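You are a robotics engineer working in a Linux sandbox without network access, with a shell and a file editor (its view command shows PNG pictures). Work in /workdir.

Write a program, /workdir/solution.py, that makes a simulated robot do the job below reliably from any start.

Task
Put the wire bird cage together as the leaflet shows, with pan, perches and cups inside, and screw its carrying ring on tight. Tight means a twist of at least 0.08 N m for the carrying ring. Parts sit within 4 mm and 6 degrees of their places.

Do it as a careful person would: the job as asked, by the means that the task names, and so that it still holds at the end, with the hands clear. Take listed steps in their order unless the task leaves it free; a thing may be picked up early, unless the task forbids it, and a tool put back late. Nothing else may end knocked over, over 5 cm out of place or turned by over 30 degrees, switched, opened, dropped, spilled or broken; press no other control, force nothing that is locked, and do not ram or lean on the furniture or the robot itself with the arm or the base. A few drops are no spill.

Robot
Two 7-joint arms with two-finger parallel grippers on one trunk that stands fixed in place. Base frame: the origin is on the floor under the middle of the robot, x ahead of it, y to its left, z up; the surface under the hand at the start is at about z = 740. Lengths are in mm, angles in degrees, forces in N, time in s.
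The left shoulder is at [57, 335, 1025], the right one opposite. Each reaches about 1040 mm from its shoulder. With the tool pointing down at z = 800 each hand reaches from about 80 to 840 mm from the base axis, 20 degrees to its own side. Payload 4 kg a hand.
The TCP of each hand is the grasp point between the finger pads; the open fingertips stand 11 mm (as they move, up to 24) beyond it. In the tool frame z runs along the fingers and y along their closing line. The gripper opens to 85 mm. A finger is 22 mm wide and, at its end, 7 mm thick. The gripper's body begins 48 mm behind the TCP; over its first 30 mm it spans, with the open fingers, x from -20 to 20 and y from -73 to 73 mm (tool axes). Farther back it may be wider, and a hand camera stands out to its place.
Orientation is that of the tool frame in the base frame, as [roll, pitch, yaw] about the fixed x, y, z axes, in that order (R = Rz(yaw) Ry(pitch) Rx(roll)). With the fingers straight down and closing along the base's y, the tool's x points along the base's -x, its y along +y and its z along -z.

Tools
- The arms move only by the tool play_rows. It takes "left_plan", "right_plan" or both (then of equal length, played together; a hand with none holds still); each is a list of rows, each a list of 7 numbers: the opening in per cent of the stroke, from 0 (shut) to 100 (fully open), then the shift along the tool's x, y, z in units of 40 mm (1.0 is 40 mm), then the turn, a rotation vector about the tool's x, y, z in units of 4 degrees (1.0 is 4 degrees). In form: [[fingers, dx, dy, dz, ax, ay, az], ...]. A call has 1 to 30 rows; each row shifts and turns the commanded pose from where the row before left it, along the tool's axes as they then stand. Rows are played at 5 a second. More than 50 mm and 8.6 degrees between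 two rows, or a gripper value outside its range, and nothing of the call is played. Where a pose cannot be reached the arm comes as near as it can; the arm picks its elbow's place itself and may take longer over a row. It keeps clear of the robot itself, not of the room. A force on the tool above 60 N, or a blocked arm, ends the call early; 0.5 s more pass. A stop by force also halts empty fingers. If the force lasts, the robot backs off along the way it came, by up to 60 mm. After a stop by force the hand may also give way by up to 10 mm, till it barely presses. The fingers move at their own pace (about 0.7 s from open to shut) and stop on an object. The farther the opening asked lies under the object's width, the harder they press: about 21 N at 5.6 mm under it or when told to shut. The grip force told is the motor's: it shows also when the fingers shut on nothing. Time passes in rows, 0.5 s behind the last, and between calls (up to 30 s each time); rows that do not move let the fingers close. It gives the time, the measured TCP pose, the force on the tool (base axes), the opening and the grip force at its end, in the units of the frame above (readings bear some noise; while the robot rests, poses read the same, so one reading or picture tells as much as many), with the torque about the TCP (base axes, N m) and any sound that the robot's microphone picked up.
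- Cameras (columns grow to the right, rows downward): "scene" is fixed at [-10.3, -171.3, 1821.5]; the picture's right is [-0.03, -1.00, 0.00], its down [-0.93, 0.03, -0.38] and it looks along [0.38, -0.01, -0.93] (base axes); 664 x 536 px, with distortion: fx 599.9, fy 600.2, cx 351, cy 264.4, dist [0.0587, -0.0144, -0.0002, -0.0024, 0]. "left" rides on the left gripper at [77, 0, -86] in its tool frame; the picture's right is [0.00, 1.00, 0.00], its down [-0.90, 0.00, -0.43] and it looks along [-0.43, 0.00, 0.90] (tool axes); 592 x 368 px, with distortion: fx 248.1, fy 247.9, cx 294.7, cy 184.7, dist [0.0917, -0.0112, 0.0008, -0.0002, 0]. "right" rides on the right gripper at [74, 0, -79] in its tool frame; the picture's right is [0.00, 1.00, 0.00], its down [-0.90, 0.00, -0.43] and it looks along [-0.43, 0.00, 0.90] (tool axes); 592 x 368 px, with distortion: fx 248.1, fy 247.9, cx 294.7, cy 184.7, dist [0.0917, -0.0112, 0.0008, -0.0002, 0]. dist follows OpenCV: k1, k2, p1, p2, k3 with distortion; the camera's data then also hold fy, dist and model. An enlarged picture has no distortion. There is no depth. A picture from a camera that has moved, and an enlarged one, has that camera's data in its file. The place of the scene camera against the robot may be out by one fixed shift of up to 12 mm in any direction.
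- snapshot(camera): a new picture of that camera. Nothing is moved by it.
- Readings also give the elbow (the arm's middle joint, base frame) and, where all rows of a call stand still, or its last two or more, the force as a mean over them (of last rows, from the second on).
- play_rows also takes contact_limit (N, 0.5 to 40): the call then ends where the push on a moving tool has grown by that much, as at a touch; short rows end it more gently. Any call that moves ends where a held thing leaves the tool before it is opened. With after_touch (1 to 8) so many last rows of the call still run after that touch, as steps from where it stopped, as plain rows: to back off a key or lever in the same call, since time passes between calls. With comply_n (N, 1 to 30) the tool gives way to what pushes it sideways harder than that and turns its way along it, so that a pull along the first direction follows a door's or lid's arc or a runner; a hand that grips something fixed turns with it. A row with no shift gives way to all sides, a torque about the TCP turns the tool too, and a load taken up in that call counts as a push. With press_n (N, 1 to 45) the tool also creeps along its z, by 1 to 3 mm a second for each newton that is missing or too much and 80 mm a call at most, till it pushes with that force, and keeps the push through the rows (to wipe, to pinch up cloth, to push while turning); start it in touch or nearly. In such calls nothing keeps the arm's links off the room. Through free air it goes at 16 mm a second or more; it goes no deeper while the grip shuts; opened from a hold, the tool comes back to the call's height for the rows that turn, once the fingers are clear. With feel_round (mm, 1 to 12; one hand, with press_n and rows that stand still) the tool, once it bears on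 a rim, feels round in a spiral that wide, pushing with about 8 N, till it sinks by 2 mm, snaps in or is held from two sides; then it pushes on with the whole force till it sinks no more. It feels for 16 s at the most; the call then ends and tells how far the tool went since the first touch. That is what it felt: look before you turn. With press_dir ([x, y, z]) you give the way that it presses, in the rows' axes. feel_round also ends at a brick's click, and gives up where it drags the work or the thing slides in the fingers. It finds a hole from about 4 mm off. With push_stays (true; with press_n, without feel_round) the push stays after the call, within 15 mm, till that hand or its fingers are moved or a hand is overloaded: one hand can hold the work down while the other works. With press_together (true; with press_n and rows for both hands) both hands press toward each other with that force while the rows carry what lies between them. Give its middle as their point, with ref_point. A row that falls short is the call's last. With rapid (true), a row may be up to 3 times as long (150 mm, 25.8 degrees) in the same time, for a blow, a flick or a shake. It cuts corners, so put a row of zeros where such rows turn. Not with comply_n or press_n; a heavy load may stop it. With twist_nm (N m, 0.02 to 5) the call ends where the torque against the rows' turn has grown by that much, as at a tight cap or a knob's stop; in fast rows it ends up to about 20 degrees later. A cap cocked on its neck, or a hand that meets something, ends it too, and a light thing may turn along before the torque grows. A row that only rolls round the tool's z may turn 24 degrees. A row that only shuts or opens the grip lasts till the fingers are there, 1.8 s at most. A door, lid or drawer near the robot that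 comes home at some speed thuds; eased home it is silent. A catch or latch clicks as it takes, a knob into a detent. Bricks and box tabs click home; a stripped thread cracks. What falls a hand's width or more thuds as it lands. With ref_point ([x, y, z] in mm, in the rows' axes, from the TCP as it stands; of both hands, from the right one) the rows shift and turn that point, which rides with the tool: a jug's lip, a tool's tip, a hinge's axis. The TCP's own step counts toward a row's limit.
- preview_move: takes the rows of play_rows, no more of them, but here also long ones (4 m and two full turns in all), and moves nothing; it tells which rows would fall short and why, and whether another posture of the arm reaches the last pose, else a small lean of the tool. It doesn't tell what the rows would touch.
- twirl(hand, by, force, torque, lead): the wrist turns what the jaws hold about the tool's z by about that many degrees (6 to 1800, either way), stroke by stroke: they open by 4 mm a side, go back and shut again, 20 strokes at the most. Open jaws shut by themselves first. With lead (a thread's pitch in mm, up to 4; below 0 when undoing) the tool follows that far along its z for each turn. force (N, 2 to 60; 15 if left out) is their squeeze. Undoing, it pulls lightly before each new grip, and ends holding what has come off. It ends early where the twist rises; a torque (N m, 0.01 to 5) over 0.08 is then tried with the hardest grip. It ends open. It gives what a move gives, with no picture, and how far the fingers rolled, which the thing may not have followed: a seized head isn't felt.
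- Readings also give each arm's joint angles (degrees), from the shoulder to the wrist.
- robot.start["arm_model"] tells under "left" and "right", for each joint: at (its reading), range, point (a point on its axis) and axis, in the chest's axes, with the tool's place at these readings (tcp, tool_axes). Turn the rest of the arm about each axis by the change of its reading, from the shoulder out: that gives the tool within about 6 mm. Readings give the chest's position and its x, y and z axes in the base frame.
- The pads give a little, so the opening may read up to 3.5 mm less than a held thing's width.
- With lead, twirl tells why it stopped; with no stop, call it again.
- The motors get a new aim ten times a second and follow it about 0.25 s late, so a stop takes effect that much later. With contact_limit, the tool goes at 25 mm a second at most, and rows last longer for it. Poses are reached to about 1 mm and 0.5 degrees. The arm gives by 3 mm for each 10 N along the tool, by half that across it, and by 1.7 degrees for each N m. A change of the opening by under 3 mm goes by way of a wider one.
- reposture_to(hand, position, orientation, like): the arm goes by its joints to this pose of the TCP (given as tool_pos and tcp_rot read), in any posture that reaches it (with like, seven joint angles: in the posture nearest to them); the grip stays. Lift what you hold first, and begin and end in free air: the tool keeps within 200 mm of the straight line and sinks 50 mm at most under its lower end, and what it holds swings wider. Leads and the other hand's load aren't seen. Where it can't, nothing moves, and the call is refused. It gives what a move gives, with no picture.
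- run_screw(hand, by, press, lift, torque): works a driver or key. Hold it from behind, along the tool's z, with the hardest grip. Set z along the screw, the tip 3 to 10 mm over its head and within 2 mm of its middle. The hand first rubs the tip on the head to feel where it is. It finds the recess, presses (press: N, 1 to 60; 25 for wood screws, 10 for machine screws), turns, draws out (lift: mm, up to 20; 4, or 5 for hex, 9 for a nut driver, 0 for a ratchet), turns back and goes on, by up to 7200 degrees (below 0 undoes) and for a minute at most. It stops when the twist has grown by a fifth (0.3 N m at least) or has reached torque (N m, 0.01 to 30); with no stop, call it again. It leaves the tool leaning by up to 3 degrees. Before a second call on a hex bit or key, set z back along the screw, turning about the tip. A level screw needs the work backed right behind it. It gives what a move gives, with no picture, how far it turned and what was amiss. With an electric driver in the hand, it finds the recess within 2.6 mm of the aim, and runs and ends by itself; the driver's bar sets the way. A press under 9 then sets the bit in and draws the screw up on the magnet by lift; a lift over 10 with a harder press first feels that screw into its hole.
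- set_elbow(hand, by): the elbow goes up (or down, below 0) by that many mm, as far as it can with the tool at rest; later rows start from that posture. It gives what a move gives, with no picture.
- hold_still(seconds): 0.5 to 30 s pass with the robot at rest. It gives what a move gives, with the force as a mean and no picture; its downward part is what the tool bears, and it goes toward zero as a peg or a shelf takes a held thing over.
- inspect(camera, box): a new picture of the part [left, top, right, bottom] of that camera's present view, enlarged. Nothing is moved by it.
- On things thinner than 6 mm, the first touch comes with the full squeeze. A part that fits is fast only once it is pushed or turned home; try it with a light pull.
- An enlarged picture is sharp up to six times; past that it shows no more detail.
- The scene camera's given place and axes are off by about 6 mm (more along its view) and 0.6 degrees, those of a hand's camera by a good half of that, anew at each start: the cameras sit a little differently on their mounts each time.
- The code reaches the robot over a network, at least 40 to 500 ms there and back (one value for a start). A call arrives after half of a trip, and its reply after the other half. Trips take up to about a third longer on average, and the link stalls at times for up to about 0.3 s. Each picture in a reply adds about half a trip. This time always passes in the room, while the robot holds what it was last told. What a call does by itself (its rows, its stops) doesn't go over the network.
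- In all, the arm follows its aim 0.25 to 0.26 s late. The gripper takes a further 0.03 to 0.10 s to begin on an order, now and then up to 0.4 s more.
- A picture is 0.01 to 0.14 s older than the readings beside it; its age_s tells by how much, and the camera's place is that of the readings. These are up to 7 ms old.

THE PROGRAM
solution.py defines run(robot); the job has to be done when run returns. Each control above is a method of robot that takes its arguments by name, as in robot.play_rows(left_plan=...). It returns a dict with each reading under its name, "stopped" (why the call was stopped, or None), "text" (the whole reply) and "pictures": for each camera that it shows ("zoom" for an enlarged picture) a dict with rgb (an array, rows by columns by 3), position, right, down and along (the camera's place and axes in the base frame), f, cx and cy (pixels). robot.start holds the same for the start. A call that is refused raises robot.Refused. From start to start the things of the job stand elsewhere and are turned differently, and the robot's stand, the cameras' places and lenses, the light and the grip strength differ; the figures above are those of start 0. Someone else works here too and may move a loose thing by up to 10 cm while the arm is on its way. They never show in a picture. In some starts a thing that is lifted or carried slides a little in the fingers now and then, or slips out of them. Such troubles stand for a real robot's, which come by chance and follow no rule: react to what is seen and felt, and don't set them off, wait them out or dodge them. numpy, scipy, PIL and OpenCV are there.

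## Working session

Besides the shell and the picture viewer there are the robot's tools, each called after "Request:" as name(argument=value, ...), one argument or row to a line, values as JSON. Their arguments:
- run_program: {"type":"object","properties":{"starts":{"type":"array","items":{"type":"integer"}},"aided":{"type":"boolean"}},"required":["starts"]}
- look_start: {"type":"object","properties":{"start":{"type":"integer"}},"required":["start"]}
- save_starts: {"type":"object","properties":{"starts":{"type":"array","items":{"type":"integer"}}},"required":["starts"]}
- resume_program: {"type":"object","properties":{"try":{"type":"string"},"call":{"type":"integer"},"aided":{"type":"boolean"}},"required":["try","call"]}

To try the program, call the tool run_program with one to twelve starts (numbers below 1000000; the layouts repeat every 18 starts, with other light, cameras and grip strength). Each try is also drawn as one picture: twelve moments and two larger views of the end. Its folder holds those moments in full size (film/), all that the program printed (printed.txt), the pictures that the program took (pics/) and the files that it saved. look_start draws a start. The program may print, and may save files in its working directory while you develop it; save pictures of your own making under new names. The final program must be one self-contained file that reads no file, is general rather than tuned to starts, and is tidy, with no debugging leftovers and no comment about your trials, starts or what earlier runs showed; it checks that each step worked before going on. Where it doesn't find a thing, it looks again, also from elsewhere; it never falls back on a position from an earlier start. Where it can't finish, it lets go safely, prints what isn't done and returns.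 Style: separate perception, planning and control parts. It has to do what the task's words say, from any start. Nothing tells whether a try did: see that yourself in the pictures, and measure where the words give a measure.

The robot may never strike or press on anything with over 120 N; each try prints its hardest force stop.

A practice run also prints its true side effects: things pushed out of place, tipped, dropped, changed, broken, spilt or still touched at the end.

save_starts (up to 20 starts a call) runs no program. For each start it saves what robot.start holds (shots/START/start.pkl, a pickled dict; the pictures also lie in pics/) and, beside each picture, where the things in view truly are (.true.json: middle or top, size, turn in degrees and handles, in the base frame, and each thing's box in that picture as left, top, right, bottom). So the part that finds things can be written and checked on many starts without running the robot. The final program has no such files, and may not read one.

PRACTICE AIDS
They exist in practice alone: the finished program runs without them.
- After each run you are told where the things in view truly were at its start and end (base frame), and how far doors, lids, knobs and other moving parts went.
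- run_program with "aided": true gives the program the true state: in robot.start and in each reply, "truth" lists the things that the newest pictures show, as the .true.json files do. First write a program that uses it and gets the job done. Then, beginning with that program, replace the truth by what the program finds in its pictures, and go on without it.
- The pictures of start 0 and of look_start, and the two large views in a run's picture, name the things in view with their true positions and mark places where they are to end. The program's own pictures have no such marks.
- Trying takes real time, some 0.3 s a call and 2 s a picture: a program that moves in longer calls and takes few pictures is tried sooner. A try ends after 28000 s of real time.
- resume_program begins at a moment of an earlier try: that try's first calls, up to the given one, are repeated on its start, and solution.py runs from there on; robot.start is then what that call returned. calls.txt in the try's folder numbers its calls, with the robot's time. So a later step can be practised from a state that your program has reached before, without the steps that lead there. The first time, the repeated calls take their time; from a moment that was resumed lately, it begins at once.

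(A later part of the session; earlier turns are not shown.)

View /workdir/runs/028_start74/film.png

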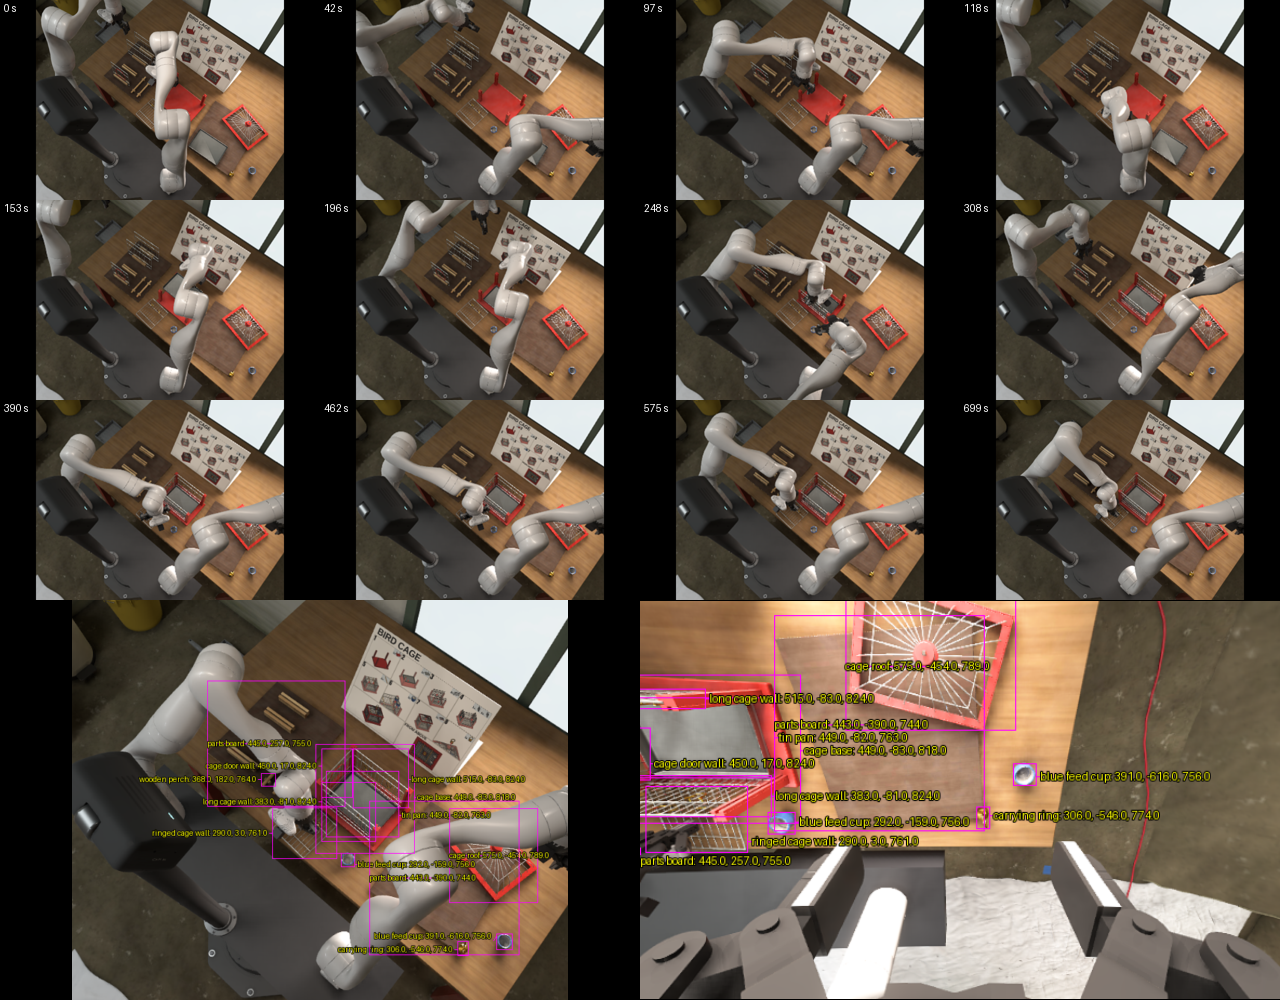

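```bash
cd /workdir; wc -l src/*; cat src/a_geometry.py src/b_shapes.py
```

```text
    88 src/a_geometry.py
   297 src/b_shapes.py
   195 src/c_fitting.py
   188 src/d_spotting.py
   271 src/e_planning.py
   229 src/f_control.py
   265 src/g_cell.py
   159 src/h_choosing.py
   377 src/i_job.py
  2069 total
import contextlib
import itertools
from dataclasses import dataclass, field
from functools import cached_property, lru_cache

import cv2
import numpy as np
from scipy.sparse.csgraph import dijkstra
from scipy.spatial.transform import Rotation


# ----------------------------------------------------------------------------
# Rigid frames (4 x 4 matrices; mm and degrees)
# ----------------------------------------------------------------------------

X, Y, Z = np.eye(3)
SAME = np.eye(4)


def frame(axes=np.eye(3), origin=(0, 0, 0)):
    result = np.eye(4)
    result[:3, :3] = axes
    result[:3, 3] = origin
    return result


def shift(x=0.0, y=0.0, z=0.0):
    return frame(origin=(x, y, z))


def turn(axis, degrees):
    return frame(Rotation.from_rotvec(np.multiply(axis, degrees), degrees=True).as_matrix())


def level(x, y, z, yaw):
    return shift(x, y, z) @ turn(Z, yaw)


def inverse(pose):
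    return frame(pose[:3, :3].T, -pose[:3, :3].T @ pose[:3, 3])


def carry(pose, points):
    """Points of the frame `pose`, expressed in its parent."""
    return np.asarray(points, float) @ pose[:3, :3].T + pose[:3, 3]


def from_twist(twist):
    """The frame for three shifts and a rotation vector."""
    return frame(Rotation.from_rotvec(twist[3:], degrees=True).as_matrix(), twist[:3])


def to_twist(pose):
    return np.r_[pose[:3, 3], Rotation.from_matrix(pose[:3, :3]).as_rotvec(degrees=True)]


def apart(first, second):
    """Distance and angle between two frames."""
    twist = to_twist(inverse(first) @ second)
    return np.linalg.norm(twist[:3]), np.linalg.norm(twist[3:])


def unit(vectors):
    vectors = np.asarray(vectors, float)
    return vectors / np.maximum(np.linalg.norm(vectors, axis=-1, keepdims=True), 1e-9)


def angle_between(first, second):
    return np.degrees(np.arccos(np.clip((unit(first) * unit(second)).sum(-1), -1, 1)))


def heading(vector):
    return np.degrees(np.arctan2(vector[1], vector[0]))


def lean(pose):
    """Angle between a frame's z and the vertical."""
    return angle_between(pose[:3, 2], Z)


def levelled(pose):
    return level(*pose[:3, 3], heading(pose[:3, 0]))


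def wrapped(degrees, period=360):
    return (degrees + period / 2) % period - period / 2


# ----------------------------------------------------------------------------
# Perception: the shapes of the kit's parts and of the hand
# ----------------------------------------------------------------------------

class Shape:
    """A rigid thing as the camera sees it: edges, wires, boxes and a body of revolution about z.

    `lines` are rows of two ends and a wire radius (0 for a plain edge); `boxes` and the
    `profile` of (radius, height) pairs are opaque; `bulk` are the boxes that a hand must avoid;
    `vague` are more lines, which help to spot the thing but not to measure it; a wall's
    `fittings` are the shape of the wires that tell its kind and its sides apart.
    """

    def __init__(self, lines=(), boxes=(), profile=(), bulk=None, vague=(), fittings=None):
        self.fittings = fittings
        self.lines, self.vague = (np.array(rows, float).reshape(-1, 7) for rows in (lines, vague))
        self.boxes = np.array(boxes, float).reshape(-1, 2, 3)
        self.profile = np.array(profile, float).reshape(-1, 2)
        ends = np.vstack([self.lines[:, :3] - self.lines[:, 6:], self.lines[:, 3:6] + self.lines[:, 6:],
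                          self.boxes.reshape(-1, 3), np.reshape([] if bulk is None else bulk, (-1, 3)),
                          *(np.c_[side * self.profile[:, [0, 0]], self.profile[:, 1]] for side in (-1, 1))])
        self.low, self.high = ends.min(0), ends.max(0)
        self.middle, self.radius = (self.low + self.high) / 2, np.linalg.norm(self.high - self.low) / 2
        self.corners = np.array(list(itertools.product(*zip(self.low, self.high))))
        self.bulk = np.array([(self.low, self.high)] if bulk is None else bulk, float)

    @cached_property
    def skin(self):
        """Points all over the faces of the bulk."""
        points = []
        for low, high in self.bulk:
            grid = np.stack(np.meshgrid(*(np.linspace(a, b, 2 + int((b - a) // 16)) for a, b in zip(low, high))), -1)
            points.append(grid[((grid == low) | (grid == high)).any(-1)])
        return np.vstack(points)

    def distance(self, points):
        """How far the nearest of the points is from the bulk (negative inside)."""
        beyond = np.maximum(self.bulk[:, 0, None] - points, points - self.bulk[:, 1, None])
        return (np.linalg.norm(np.maximum(beyond, 0), axis=-1) + np.minimum(beyond.max(-1), 0)).min()

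    def flanks(self, eye):
        """The straight sides of the body of revolution, as seen from `eye`."""
        lines = []
        for (r0, z0), (r1, z1) in zip(self.profile, self.profile[1:]):
            if z1 - z0 < 4:
                continue
            cosine = (r0 + (r1 - r0) * (eye[2] - z0) / (z1 - z0)) / max(np.hypot(*eye[:2]), 1e-6)
            if abs(cosine) < 1:
                for angle in np.arctan2(eye[1], eye[0]) + np.array([-1, 1]) * np.arccos(cosine):
                    c, s = np.cos(angle), np.sin(angle)
                    lines.append((r0 * c, r0 * s, z0, r1 * c, r1 * s, z1, 0))
        return np.array(lines).reshape(-1, 7)

    def outline(self, eye, spacing, roughly=False):
        """Points, directions and wire radii along all lines that `eye` can see."""
        vague = self.vague if roughly else self.vague[:0]
        lines = np.vstack([vague, self.lines, self.flanks(eye)])
        spans = lines[:, 3:6] - lines[:, :3]
        ends = np.cumsum(np.linalg.norm(spans, axis=1))
        walked = np.arange(spacing / 2, ends[-1], spacing)
        index = np.searchsorted(ends, walked)
        tangents = unit(spans)[index]
        points = lines[index, 3:6] - tangents * (ends[index] - walked)[:, None]
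        seen = (index < len(vague)) | ~self.hides(points, eye)
        return points[seen], tangents[seen], lines[index, 6][seen]

    def hides(self, points, eye):
        """Which points have an opaque part of this shape between them and `eye`."""
        way = eye - points
        way = np.where(abs(way) < 1e-9, 1e-9, way)
        hidden = np.zeros(len(points), bool)
        for low, high in self.boxes:
            first, second = (low + 0.1 - points) / way, (high - 0.1 - points) / way
            enter, leave = np.minimum(first, second).max(1), np.maximum(first, second).min(1)
            hidden |= (leave > np.maximum(enter, 0)) & (enter < 1)
        if len(self.profile):
            radii, heights = self.profile.T
            size = max(np.ptp(heights), radii.max())
            nearest = np.maximum(((np.array([0, 0, heights.mean()]) - points) * unit(way)).sum(1) - 1.2 * size, 0)
            steps = nearest[:, None] + np.r_[0.5, 1, np.linspace(2, 2.4 * size, 16)]
            probes = points[:, None] + unit(way)[:, None] * steps[..., None]
            wall = np.interp(probes[..., 2], heights, radii)
            between = (probes[..., 2] > heights[0] + 0.1) & (probes[..., 2] < heights[-1] - 0.1)
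            hidden |= (between & (np.hypot(probes[..., 0], probes[..., 1]) < wall - 0.15)).any(1)
        return hidden


def chain(points, radius=0.0):
    return [(*a, *b, radius) for a, b in zip(points, points[1:])]


def loop(points, radius=0.0):
    return chain([*points, points[0]], radius)


def arc(radius, first, last, steps, pose=SAME):
    angles = np.radians(np.linspace(first, last, steps + 1))
    return list(carry(pose, np.c_[np.cos(angles), np.sin(angles), 0 * angles] * radius))


def circle(radius, pose=SAME, wire=0.0):
    return chain(arc(radius, 0, 360, 36, pose), wire)


def box(xs, ys, zs):
    return tuple(zip(sorted(xs), sorted(ys), sorted(zs)))


def centred(half_x, half_y, zs):
    return box((-half_x, half_x), (-half_y, half_y), zs)


def lid(of_box, wire=0.0):
    """The four upper edges of a box."""
    (x0, y0, _), (x1, y1, z) = of_box
    return loop([(x0, y0, z), (x1, y0, z), (x1, y1, z), (x0, y1, z)], wire)


# The base's frame: origin under its middle, x along its length.
FLOOR_Z = 14.0
POST_TOP = 156.0
WALL_AT = (100.0, 70.0)

# A wall's frame: origin in the middle of its lower edge, x along it, y toward the inside of the cage.
WALL_HEIGHT, WIRE, BAR, BAR_PITCH = 140.0, 1.5, 0.8, 13.32
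HOOK_X, HOOK_Y, PERCH_Z = 40.0, 7.8, 91.0
HOLDER_X, HOLDER_Y, HOLDER_Z = 30.0, 22.7, 100.0

CUP_RADIUS, CUP_STEP, CUP_HEIGHT = 18.5, 16.0, 32.0
NUT_RADIUS, NUT_HEIGHT, LOOP_Z = 12.0, 12.0, 31.0
HUB_RADIUS, HUB_TOP, STUD_TOP = 12.5, 76.0, 85.0
PAN_HALF, PAN_HEIGHT = (90.3, 60.2), 18.0
BOARD_TOP = 9.0


def base_shape():
    """The plate with four posts; each post has a slot toward either neighbour."""
    plate = centred(117.1, 87.1, (0, FLOOR_Z - 0.9))
    lines, boxes, bulk = lid(plate), [plate], [plate]
    inner, bottom, slot, outer = -7.9, -3.45, 2.12, 7.9
    section = np.array([(outer, outer), (inner, outer), (inner, slot), (bottom, slot), (bottom, -slot),
                        (inner, -slot), (inner, inner), (-slot, inner), (-slot, bottom), (slot, bottom),
                        (slot, inner), (outer, inner)])
    blocks = np.array([(bottom, outer, bottom, outer), (inner, bottom, slot, outer), (slot, outer, inner, bottom),
                       (inner, -slot, inner, -slot), (inner, outer, inner, outer)])
    for sides in itertools.product((-1, 1), repeat=2):
        corners = (section + WALL_AT) * sides
        lines += loop([(x, y, POST_TOP) for x, y in corners])
        lines += [(x, y, FLOOR_Z + 20, x, y, POST_TOP - 2, 0) for x, y in corners[[0, 1, 2, 5, 6, 7, 10, 11]]]
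        *pieces, post = (box((block[:2] + WALL_AT[0]) * sides[0], (block[2:] + WALL_AT[1]) * sides[1],
                             (FLOOR_Z, POST_TOP)) for block in blocks)
        boxes += pieces
        bulk.append(post)
    return Shape(lines, boxes, bulk=bulk)


def wall_shape(half_width, fittings):
    """A wire frame with upright bars, two rails and the wires of its fittings."""
    end, top, bars = half_width - WIRE, WALL_HEIGHT - WIRE, int(half_width / 14)
    lines = loop([(-end, 0, WIRE), (end, 0, WIRE), (end, 0, top), (-end, 0, top)], WIRE)
    lines += [(x, 0, 4, x, 0, top - 3, BAR) for x in BAR_PITCH * np.arange(-bars, bars + 1)]
    lines += [(3 - end, 0, z, end - 3, 0, z, 1.05) for z in (30, 100)]
    extra = Shape(fittings)
    return Shape(lines + fittings, bulk=[centred(half_width, WIRE, (0, WALL_HEIGHT)), (extra.low, extra.high)],
                 fittings=extra)


def hook_wires():
    bend = [(-9.5, 0, 11), *arc(6.8, 180, 360, 6, turn(X, 90)), (9.5, 0, 11)]
    return [line for x in (-HOOK_X, HOOK_X) for line in chain(list(carry(shift(x, HOOK_Y, PERCH_Z + 1), bend)), 1.0)]


def holder_wires():
    return [line for x in (-HOLDER_X, HOLDER_X) for line in circle(17, shift(x, HOLDER_Y, HOLDER_Z), 1.0)]


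def door_wires():
    return loop([(33.4, 0, 30), *arc(33.4, 0, 180, 12, shift(z=79.8) @ turn(X, 90)), (-33.4, 0, 30)], 1.9)


def roof_shape():
    """A frame with a dome of wires that meet under the hub."""
    rim = 9.7
    outer, inner = centred(110.9, 80.9, (0, rim)), centred(96.8, 66.8, (0, rim))
    lines = lid(outer) + lid(inner) + lid(centred(110.9, 80.9, (0, 0))) + lid(centred(73.8, 51.7, (0, 42.1)), 0.9)
    lines += circle(HUB_RADIUS, shift(z=HUB_TOP)) + circle(17, shift(z=57.8))
    dome = [(99, 69, 31), (88, 61, 43), (74, 52, 51), (52, 36, 58), (13, 13, STUD_TOP)]
    boxes = [box((-110.9, 110.9), (side * 66.8, side * 80.9), (0, rim)) for side in (-1, 1)]
    boxes += [box((side * 96.8, side * 110.9), (-80.9, 80.9), (0, rim)) for side in (-1, 1)]
    return Shape(lines, boxes, [(17, 54), (17, 57.8), (HUB_RADIUS, 57.8), (HUB_RADIUS, HUB_TOP)],
                 [outer] + [centred(x, y, (0, z)) for x, y, z in dome])


def pan_shape():
    corner = 6.0
    rim = [point for k, sides in enumerate([(1, 1), (-1, 1), (-1, -1), (1, -1)]) for point in
           arc(corner, 90 * k, 90 * k + 90, 3, shift(*np.multiply(np.subtract(PAN_HALF, corner), sides), PAN_HEIGHT))]
    x, y = np.subtract(PAN_HALF, 1)
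    floor, upright = centred(x, y, (0, 1)), (0, PAN_HEIGHT)
    sides = [solid for side in (-1, 1) for solid in (box((-x, x), (side * y, side * (y + 1)), upright),
                                                     box((side * x, side * (x + 1)), (-y, y), upright))]
    return Shape(loop(rim), [floor, *sides], bulk=[floor, *sides], vague=lid(floor))


def cup_shape():
    lines = circle(10.8) + circle(CUP_RADIUS, shift(z=CUP_STEP))
    lines += circle(CUP_RADIUS, shift(z=CUP_HEIGHT)) + circle(16.1, shift(z=CUP_HEIGHT))
    return Shape(lines, profile=[(10.8, 0), (14.7, 8), (14.7, CUP_STEP), (CUP_RADIUS, CUP_STEP),
                                 (CUP_RADIUS, CUP_HEIGHT)])


def ring_shape():
    """A knurled nut under a loop that stands in its x-z plane."""
    lines = circle(NUT_RADIUS) + circle(NUT_RADIUS, shift(z=NUT_HEIGHT))
    lines += circle(16, shift(z=LOOP_Z) @ turn(X, 90), 2.2)
    return Shape(lines, profile=[(NUT_RADIUS, 0), (NUT_RADIUS, NUT_HEIGHT), (5, 15)])


def perch_shape():
    """A rod along z, with its origin in the middle."""
    return Shape(circle(5, shift(z=-67)) + circle(5, shift(z=67)), profile=[(5, -67), (5, 67)])


RACK_SLOTS = (-115.0, -40.0, 55.4, 125.5)
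RACK_MIDDLE = -35.0
RACK_PERCHES = (72.0, 115.0)
LYING = turn(X, 90)
RACK_PLACES = [*(shift(RACK_MIDDLE, y, BOARD_TOP) @ turn(X, -5) for y in RACK_SLOTS),
               *(shift(x, -80, 24) @ LYING for x in RACK_PERCHES)]


def rack_shape():
    """The board with a pair of rails for each wall and two cradles for each perch."""
    board = centred(140, 165, (0, BOARD_TOP))
    rails = [box((RACK_MIDDLE - 55, RACK_MIDDLE + 55), (y + 2.45 * side, y + 11 * side), (BOARD_TOP, 31))
             for y in RACK_SLOTS for side in (-1, 1)]
    cradles = [box((x - 10, x + 10), (y - 5, y + 5), (BOARD_TOP, 26)) for x in RACK_PERCHES for y in (-35, -125)]
    return Shape([line for solid in [board] + rails for line in lid(solid)], [board] + rails,
                 bulk=[board] + rails + cradles)


def leaflet_shape():
    """A sheet that leans back on its stand, with the lines between its pictures."""
    half, sheet = 210.0, shift(0, -96.5, 2) @ turn(X, 63.1)
    strokes = [[(-half, 191), (-half, 0), (half, 0), (half, 191)], [(-half, 101), (half, 101)],
               [(-half, 191), (half, 191)], [(0, 0), (0, 191)], *([(x, 101), (x, 191)] for x in (-99.5, 99.5))]
    lines = [line for stroke in strokes for line in chain(list(carry(sheet, [(x, y, 0) for x, y in stroke])))]
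    steps = carry(sheet, np.outer(np.linspace(0, 295, 7), Y))
    return Shape(lines, bulk=[box((-half, half), (y, 96), (0, z)) for y, z in zip(steps[:, 1], steps[1:, 2])])


BASE, ROOF, PAN, CUP = base_shape(), roof_shape(), pan_shape(), cup_shape()
RING, PERCH, RACK, LEAFLET = ring_shape(), perch_shape(), rack_shape(), leaflet_shape()
LONG_WALL = wall_shape(95.85, hook_wires())
RINGED_WALL = wall_shape(65.85, holder_wires())
DOOR_WALL = wall_shape(65.85, door_wires())

FULL_GAP = 85.0


def fingertip(gap):
    """How far the fingertips stand beyond the TCP at an opening."""
    return np.sqrt(57.5 ** 2 - (gap / 2 - 5.7) ** 2) - 33.1


def pads_shape():
    """The edges of the open finger pads that the hand's own camera sees, in the tool frame."""
    tip, root, lines = 8.7, -28.7, []
    for side in (-1, 1):
        face, seam, back = side * 42.55, side * 44.03, side * 49.07
        lines += [(8, face, tip, -8, face, tip, 0), (-10.92, face, tip - 3, -10.92, face, root + 4, 0)]
        lines += [(10.92, y, tip - 5, 10.92, y, root + 2, 0) for y in (seam, back)]
        lines += [(10.92, seam, z, 10.92, back, z, 0) for z in (tip - 3.43, root)]
    return Shape(lines)


PADS = pads_shape()


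@lru_cache(maxsize=None)
def hand_shape(gap):
    """The gripper, its camera and the wrist, in the tool frame."""
    half, tip = gap / 2, fingertip(gap)
    solids = [centred(40, 44, (-135, -80)), box((-58, -30), (-16, 16), (-135, -74)), centred(48, 48, (-355, -125))]
    knuckle, crank = np.array([half + 32, tip - 48]), np.array([max(half + 32, 65), -61 - 0.28 * gap])
    links = np.linspace(knuckle, crank, 4)
    for side in (-1, 1):
        solids += [box((-11, 11), (side * half, side * (half + 7)), (tip - 40, tip)),
                   box((-7, 7), (side * (half + 7), side * (half + 13)), (tip - 42, tip - 9)),
                   box((-19, 19), (side * half, side * (half + 18)), (tip - 58, tip - 40)),
                   box((-19, 19), (side * max(half - 22, 0), side * (half + 18)), (-98, tip - 56))]
        solids += [box((-11, 11), (side * half, side * out), (-98, front + 2))
                   for out, front in zip(links[1:, 0], links[:-1, 1])]
    camera = [box((60, 102), (-15, 15), (-112, -72)), box((30, 92), (-47, 47), (-175, -108))]
    return Shape(boxes=solids, bulk=solids + camera)
```

```bash
cd /workdir; cat src/e_planning.py
```

```text
# ----------------------------------------------------------------------------
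# Planning: what an arm reaches, and free ways for a hand
# ----------------------------------------------------------------------------

DOWN = frame(np.diag([-1.0, 1.0, -1.0]))
LINK_RADIUS = 50.0
MARGIN = 20.0


class Reach:
    """An arm seen as shoulder, elbow and wrist."""

    def __init__(self, model, chest):
        points = carry(chest, model["point"])
        self.shoulder = points[1]
        self.upper, self.fore = np.linalg.norm(points[3] - points[1]), np.linalg.norm(points[5] - points[3])
        self.hand = np.linalg.norm(carry(chest, model["tcp"]) - points[5])
        tool = chest[:3, :3] @ np.array(model["tool_axes"]).T
        self.roll_sign = np.sign(tool[:, 2] @ chest[:3, :3] @ model["axis"][6])
        self.roll_zero = model["at"][6] + self.roll_sign * heading((points[5] - points[3]) @ tool)
        self.most_bend, self.most_roll = model["range"][5][1], model["range"][6][1]

    def joints(self, pose, raised=Z):
        """The elbow and the wrist, with the elbow swung toward `raised`."""
        wrist = carry(pose, [0, 0, -self.hand])
        span = np.linalg.norm(wrist - self.shoulder)
        line = (wrist - self.shoulder) / span
        along = min((self.upper ** 2 - self.fore ** 2 + span ** 2) / (2 * span), self.upper)
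        aside = unit(raised - line * (raised @ line)) * np.sqrt(self.upper ** 2 - along ** 2)
        return self.shoulder + along * line + aside, wrist

    def roll(self, pose, raised=Z):
        """The angle of the last joint."""
        elbow, wrist = self.joints(pose, raised)
        return wrapped(self.roll_zero - self.roll_sign * heading((wrist - elbow) @ pose[:3, :3]))

    def strain(self, pose):
        """0 for an easy pose, about 1 near a joint's limit and infinite beyond."""
        elbow, wrist = self.joints(pose)
        span, full = np.linalg.norm(wrist - self.shoulder), self.upper + self.fore
        bend = angle_between(wrist - elbow, pose[:3, 2])
        excess = np.array([(span - 0.85 * full) / (0.125 * full), (0.48 * full - span) / (0.13 * full),
                           (bend - self.most_bend + 22) / 18, (35 - bend) / 23, (230 - wrist[0]) / 150])
        return np.inf if excess.max() > 1 else (np.maximum(excess, 0) ** 2).sum()

    def effort(self, pose):
        """The strain, and more where the last joint nears the end of its range or the upper arm stands upright."""
        elbow, wrist = np.subtract(self.joints(pose), self.shoulder)
        forward = 90 - angle_between(elbow, wrist * (1, 1, 0))
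        return self.strain(pose) + max(abs(self.roll(pose)) - 135, 0) / 30 + max(12 - forward, 0) / 40


def between(start, end, shares, whole_turns=0):
    """Poses on the way: the tool's axis swings straight over while the tool rolls about it."""
    swing = unit(np.cross(start[:3, 2], end[:3, 2])) * angle_between(start[:3, 2], end[:3, 2])
    roll = heading(end[:3, 0] @ (turn(swing, 1) @ start)[:3, :3]) + 360 * whole_turns
    return [frame((turn(swing, share) @ start @ turn(Z, roll * share))[:3, :3],
                  start[:3, 3] + share * (end[:3, 3] - start[:3, 3])) for share in shares]


def stride(start, end, whole_turns=0, step=45.0, angle=8.0):
    """Poses a row apart from `start` to `end`, setting off and arriving gently."""
    distance, turned = apart(start, between(start, end, [0.05], whole_turns)[0])
    rows = 20 * max(distance / step, turned / angle)
    for count in itertools.count(1):
        ramp = np.arange(1.0, count + 1)
        lengths = np.minimum(np.minimum(ramp, ramp[::-1]) ** 1.5 / 5, 1)
        if lengths.sum() >= rows:
            return between(start, end, np.cumsum(lengths) / lengths.sum(), whole_turns)


def limb(start, end):
    """An arm's link as an obstacle."""
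    along = unit(end - start)
    across = unit(np.cross(along, Z + 0.01 * Y))
    return (frame(np.c_[across, np.cross(along, across), along], start),
            Shape(boxes=[centred(LINK_RADIUS, LINK_RADIUS, (0, np.linalg.norm(end - start)))]))


def clearance(points, obstacles, table, enough=60.0):
    """The least distance, up to `enough`, from points to the table and to (pose, shape) obstacles."""
    least = min(points[:, 2].min() - table, enough)
    for pose, shape in obstacles:
        local = carry(inverse(pose), points)
        near = np.all((local > shape.low - enough) & (local < shape.high + enough), axis=1)
        if near.any():
            least = min(least, shape.distance(local[near]))
    return least


class Mover:
    """A hand with its load among obstacles. `skin` holds their outer points in the tool frame."""

    def __init__(self, reach, skin, obstacles, table):
        self.reach, self.skin, self.obstacles, self.table = reach, skin, obstacles, table

    def room(self, pose):
        forearm = np.linspace(*self.reach.joints(pose), 8)
        return min(clearance(carry(pose, self.skin), self.obstacles, self.table),
                   clearance(forearm, self.obstacles, self.table, 60 + LINK_RADIUS) - LINK_RADIUS)

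    def turns(self, start, end, raised, roll):
        """The whole turns that may be added on the way so that the last joint, now at `roll`, stays within its range."""
        def final_roll(turns):
            poses = between(start, end, np.linspace(0, 1, 13), turns)
            rolls = np.unwrap([roll, *(self.reach.roll(pose, raised) for pose in poses)], period=360)
            return abs(rolls[-1]) + 0.1 * abs(rolls[-1] - rolls[0])
        best, second, _ = sorted((0, -1, 1), key=final_roll)
        return [best, second] if final_roll(second) < 250 else [best]

    def escape(self, pose):
        """The nearest pose with the full margin that a straight move reaches from `pose`."""
        ways = sorted(itertools.product((0, -25, 25), (0, -25, 25), (0, 30, 80, 150)), key=np.linalg.norm)
        poses = (shift(*way) @ pose for way in ways)
        return next((end for end in poses if self.room(end) > MARGIN and self.passes(pose, end, 0)), pose)

    def stopovers(self, pose):
        """Free poses near `pose`, above it and nearer to the arm's easy reach."""
        pose = self.escape(pose)
        easy = self.reach.shoulder + (330, -np.sign(self.reach.shoulder[1]) * 100, 0)
        inward = unit((easy - pose[:3, 3]) * (1, 1, 0))
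        poses = (shift(*(inward * back + Z * rise)) @ pose
                 for rise, back in itertools.product((0, 30, 70, 130, 200, 280), (0, 60, 140, 240)))
        most_roll = max(abs(self.reach.roll(pose)) + 5, 160)
        return [pose for pose in poses if np.isfinite(self.reach.strain(pose))
                and abs(self.reach.roll(pose)) < most_roll and self.room(pose) > MARGIN]

    def passes(self, start, end, turns):
        """Whether a leg is in reach and keeps its margin, which may be less near a tight end."""
        poses = stride(start, end, turns, 30, 10)
        if not all(np.isfinite(self.reach.strain(pose)) for pose in poses[1:]):
            return False
        ends = [(pose[:3, 3], self.room(pose) - 1.5) for pose in (start, end)]
        return all(self.room(pose) > min(MARGIN, *(room + 0.1 * np.linalg.norm(pose[:3, 3] - at) for at, room in ends))
                   for pose in poses[::2] + poses[1::2])

    def way(self, start, goal, turns):
        """Legs (end pose, whole turns) of the quickest free way from `start` to `goal`, or None."""
        if self.passes(start, goal, turns):
            return [(goal, turns)]
        outward, inward = [start, *self.stopovers(start)], [*self.stopovers(goal), goal]
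        poses = outward + inward
        places, late = np.array([pose[:3, 3] for pose in poses]), np.arange(len(poses)) >= len(outward)
        turning = len(stride(start, frame(goal[:3, :3], start[:3, 3]), turns))
        lengths = np.linalg.norm(places[:, None] - places, axis=-1) / 45
        costs = 3 + 0.3 * lengths + np.maximum(lengths, turning * (late[:, None] != late))
        costs[late[:, None] & ~late] = 0
        free = {}
        while len(free) < 400:
            previous = dijkstra(costs, indices=0, return_predecessors=True)[1]
            if previous[-1] < 0:
                break
            path = [len(poses) - 1]
            while path[0]:
                path.insert(0, previous[path[0]])
            legs = [(a, b, turns * int(late[a] != late[b])) for a, b in zip(path, path[1:])]
            for a, b, leg_turns in legs:
                if (a, b) not in free:
                    free[a, b] = self.passes(poses[a], poses[b], leg_turns)
                costs[a, b] *= free[a, b]
            if all(free[a, b] for a, b, _ in legs):
                return [(poses[b], leg_turns) for _, b, leg_turns in legs]
        return None


def gaze(mount, target, bearing, elevation, distance):
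    """The tool pose whose camera looks at `target` from that direction, with the fingers above its line of sight."""
    outward = shift(*target) @ turn(Z, bearing) @ turn(Y, -elevation) @ shift(distance)
    return outward @ frame(np.c_[-Y, Z, -X]) @ inverse(mount)


# ----------------------------------------------------------------------------
# Planning: how each kind of part is held and set in
# ----------------------------------------------------------------------------

ROOF_SEAT = shift(z=POST_TOP - 8)


@dataclass(eq=False)
class Grip:
    """A way of holding a part."""
    pose: np.ndarray        # of the tool, in the part's frame
    width: float            # of the part between the fingers
    opening: float          # of the fingers on their way to and from the part
    price: float = 0.0
    aside: float = 0.0      # how far the hand steps aside so as not to see the part edge-on
    aloft: bool = False     # whether the part can leave it only for the other hand


@dataclass(eq=False)
class Recipe:
    """Poses are in the part's frame, seats in the base's."""
    shape: Shape
    places: list            # for each place in the cage, the seats that fill it
    stances: list           # turns that leave the part looking the same
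    grips: list             # those that set it in
    entry: float            # height over the seat at which the cage begins to guide the part
    spots: list             # the points that have to be lined up
    slack: tuple            # how the part may sit askew in the fingers
    play: float             # how closely it has to be lined up
    watched: bool = False   # whether the other hand's camera has to guide it
    holds: list = ()        # the grips that take it from where none of the others can
    peek: float = 0.0       # how far the hand draws back over the cage to see the part's end against the pan
    release: float = 20.0   # how far the fingers open inside the cage


def spins(count):
    return [turn(Z, 360 * k / count) for k in range(count)]


def pinch(point, width, depth, *turns):
    """The tool pose whose fingertips reach `depth` past a point: from above, unless it is turned."""
    return np.linalg.multi_dot([shift(*point), *turns, DOWN, shift(z=depth - fingertip(width))])


def wall_seat(quarter):
    return turn(Z, 90 * quarter) @ shift(0, -WALL_AT[1 - quarter % 2], FLOOR_Z)


def wall_recipe(shape, quarters):
    """A wall is held by its top. One hand may take it for the other by a corner or, if it lies, by three bars."""
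    half, span = shape.high[0] - WIRE, 2 * (BAR_PITCH + BAR)
    grips = [Grip(pinch((0, 0, WALL_HEIGHT - 6), 2.8, 15.3, flip, turn(Y, tilt)), 2.8, 28, tilt / 100, 55)
             for flip in spins(2) for tilt in (0, 15, 30, 45)]
    holds = [Grip(pinch((0, 0, 62), span, 0.5, turn(X, side), turn(Z, yaw)), span, span + 5, aloft=True)
             for side in (-90, 90) for yaw in (-90, 90)]
    holds += [Grip(pinch(carry(flip, (half - 4, 0, WALL_HEIGHT - 6)), 2.8, 15.3, flip, turn(Y, tilt)), 2.8, 28, 0, 55, True)
              for flip in spins(2) for tilt in (45, 60)]
    return Recipe(shape, [[wall_seat(quarter)] for quarter in quarters], [SAME], grips, POST_TOP - FLOOR_Z,
                  [(-half, 0, 0), (half, 0, 0)], (2.5, 2, 2.5, 1.5, 2, 0.7), 0.75, True, holds)


def cup_recipe(ringed_seat):
    """A cup is held by its band; one that lies or stands far off is first set down with a slanted grip."""
    places = [[ringed_seat @ shift(x, HOLDER_Y, HOLDER_Z + 1 - CUP_STEP) @ turn(Z, yaw) for yaw in (90, -90)]
              for x in (-HOLDER_X, HOLDER_X)]
    band, width = (0, 0, (CUP_STEP + CUP_HEIGHT) / 2), 2 * CUP_RADIUS
    holds = [Grip(pinch(band, width, 6, turn(Y, tilt)), width, 56, abs(tilt) / 100) for tilt in (-45, -30, 0, 30, 45, 60)]
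    return Recipe(CUP, places, spins(24), [Grip(pinch(band, width, 4), width, 56)], CUP_STEP, [(0, 0, 0)],
                  (2, 0.7, 2, 1, 3, 0), 0.9, holds=holds, release=6)


def pan_recipe():
    grips = [Grip(pinch((0, PAN_HALF[1] - 0.5, PAN_HEIGHT), 2.5, 13, flip) @ shift(-20), 2.5, 28) for flip in spins(2)]
    return Recipe(PAN, [[shift(z=FLOOR_Z) @ spin for spin in spins(2)]], spins(2), grips, 6,
                  [(-75, -45, PAN_HEIGHT), (75, -45, PAN_HEIGHT)], (2, 2, 2, 2.5, 2, 1), 0.9, True, release=6)


def perch_recipe():
    places = [[shift(x, 0, FLOOR_Z + PERCH_Z) @ spin @ LYING for spin in spins(2)] for x in (-HOOK_X, HOOK_X)]
    grips = [Grip(pinch((0, 0, 0), 10, depth, inverse(LYING), turn(Z, 90)), 10, 28, price)
             for depth, price in ((12.4, 0), (4, 2))]
    return Recipe(PERCH, places, [SAME, turn(Y, 180)], grips, POST_TOP - FLOOR_Z - PERCH_Z + 5,
                  [(0, 0, -67), (0, 0, 67)], (2, 0.7, 2, 0.1, 2.5, 0.7), 0.9, peek=28)


def roof_recipe():
    grips = [Grip(pinch((0, 0, HUB_TOP), 2 * HUB_RADIUS, 17, spin), 2 * HUB_RADIUS, 50) for spin in spins(12)]
    return Recipe(ROOF, [[ROOF_SEAT @ spin for spin in spins(2)]], spins(2), grips, 8,
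                  [(-105, -75, 0), (105, 75, 0), (-105, 75, 0), (105, -75, 0)], (2, 0.7, 2, 1, 2, 2), 0.7, True)


def ring_recipe():
    """The ring is held by its loop; one that lies is first taken by its nut or slantwise."""
    centre, wire, nut = (0, 0, LOOP_Z), 4.4, 2 * NUT_RADIUS
    holds = [Grip(pinch((0, 0, 0.5), nut, 5, spin, turn(Y, 90), flip), nut, 44, 1, aloft=True)
             for spin in spins(4)[:2] for flip in spins(2)]
    holds += [Grip(pinch(centre, wire, 7, turn(Y, tilt)), wire, 36, abs(tilt) / 100) for tilt in (-45, -30, 0, 30, 45, 55)]
    return Recipe(RING, [[ROOF_SEAT @ shift(z=HUB_TOP) @ spin for spin in spins(24)]], spins(2),
                  [Grip(pinch(centre, wire, 16), wire, 36)], STUD_TOP - HUB_TOP, [(0, 0, 0)],
                  (2, 0.5, 1, 0.7, 3, 0.5), 0.7, holds=holds)
```

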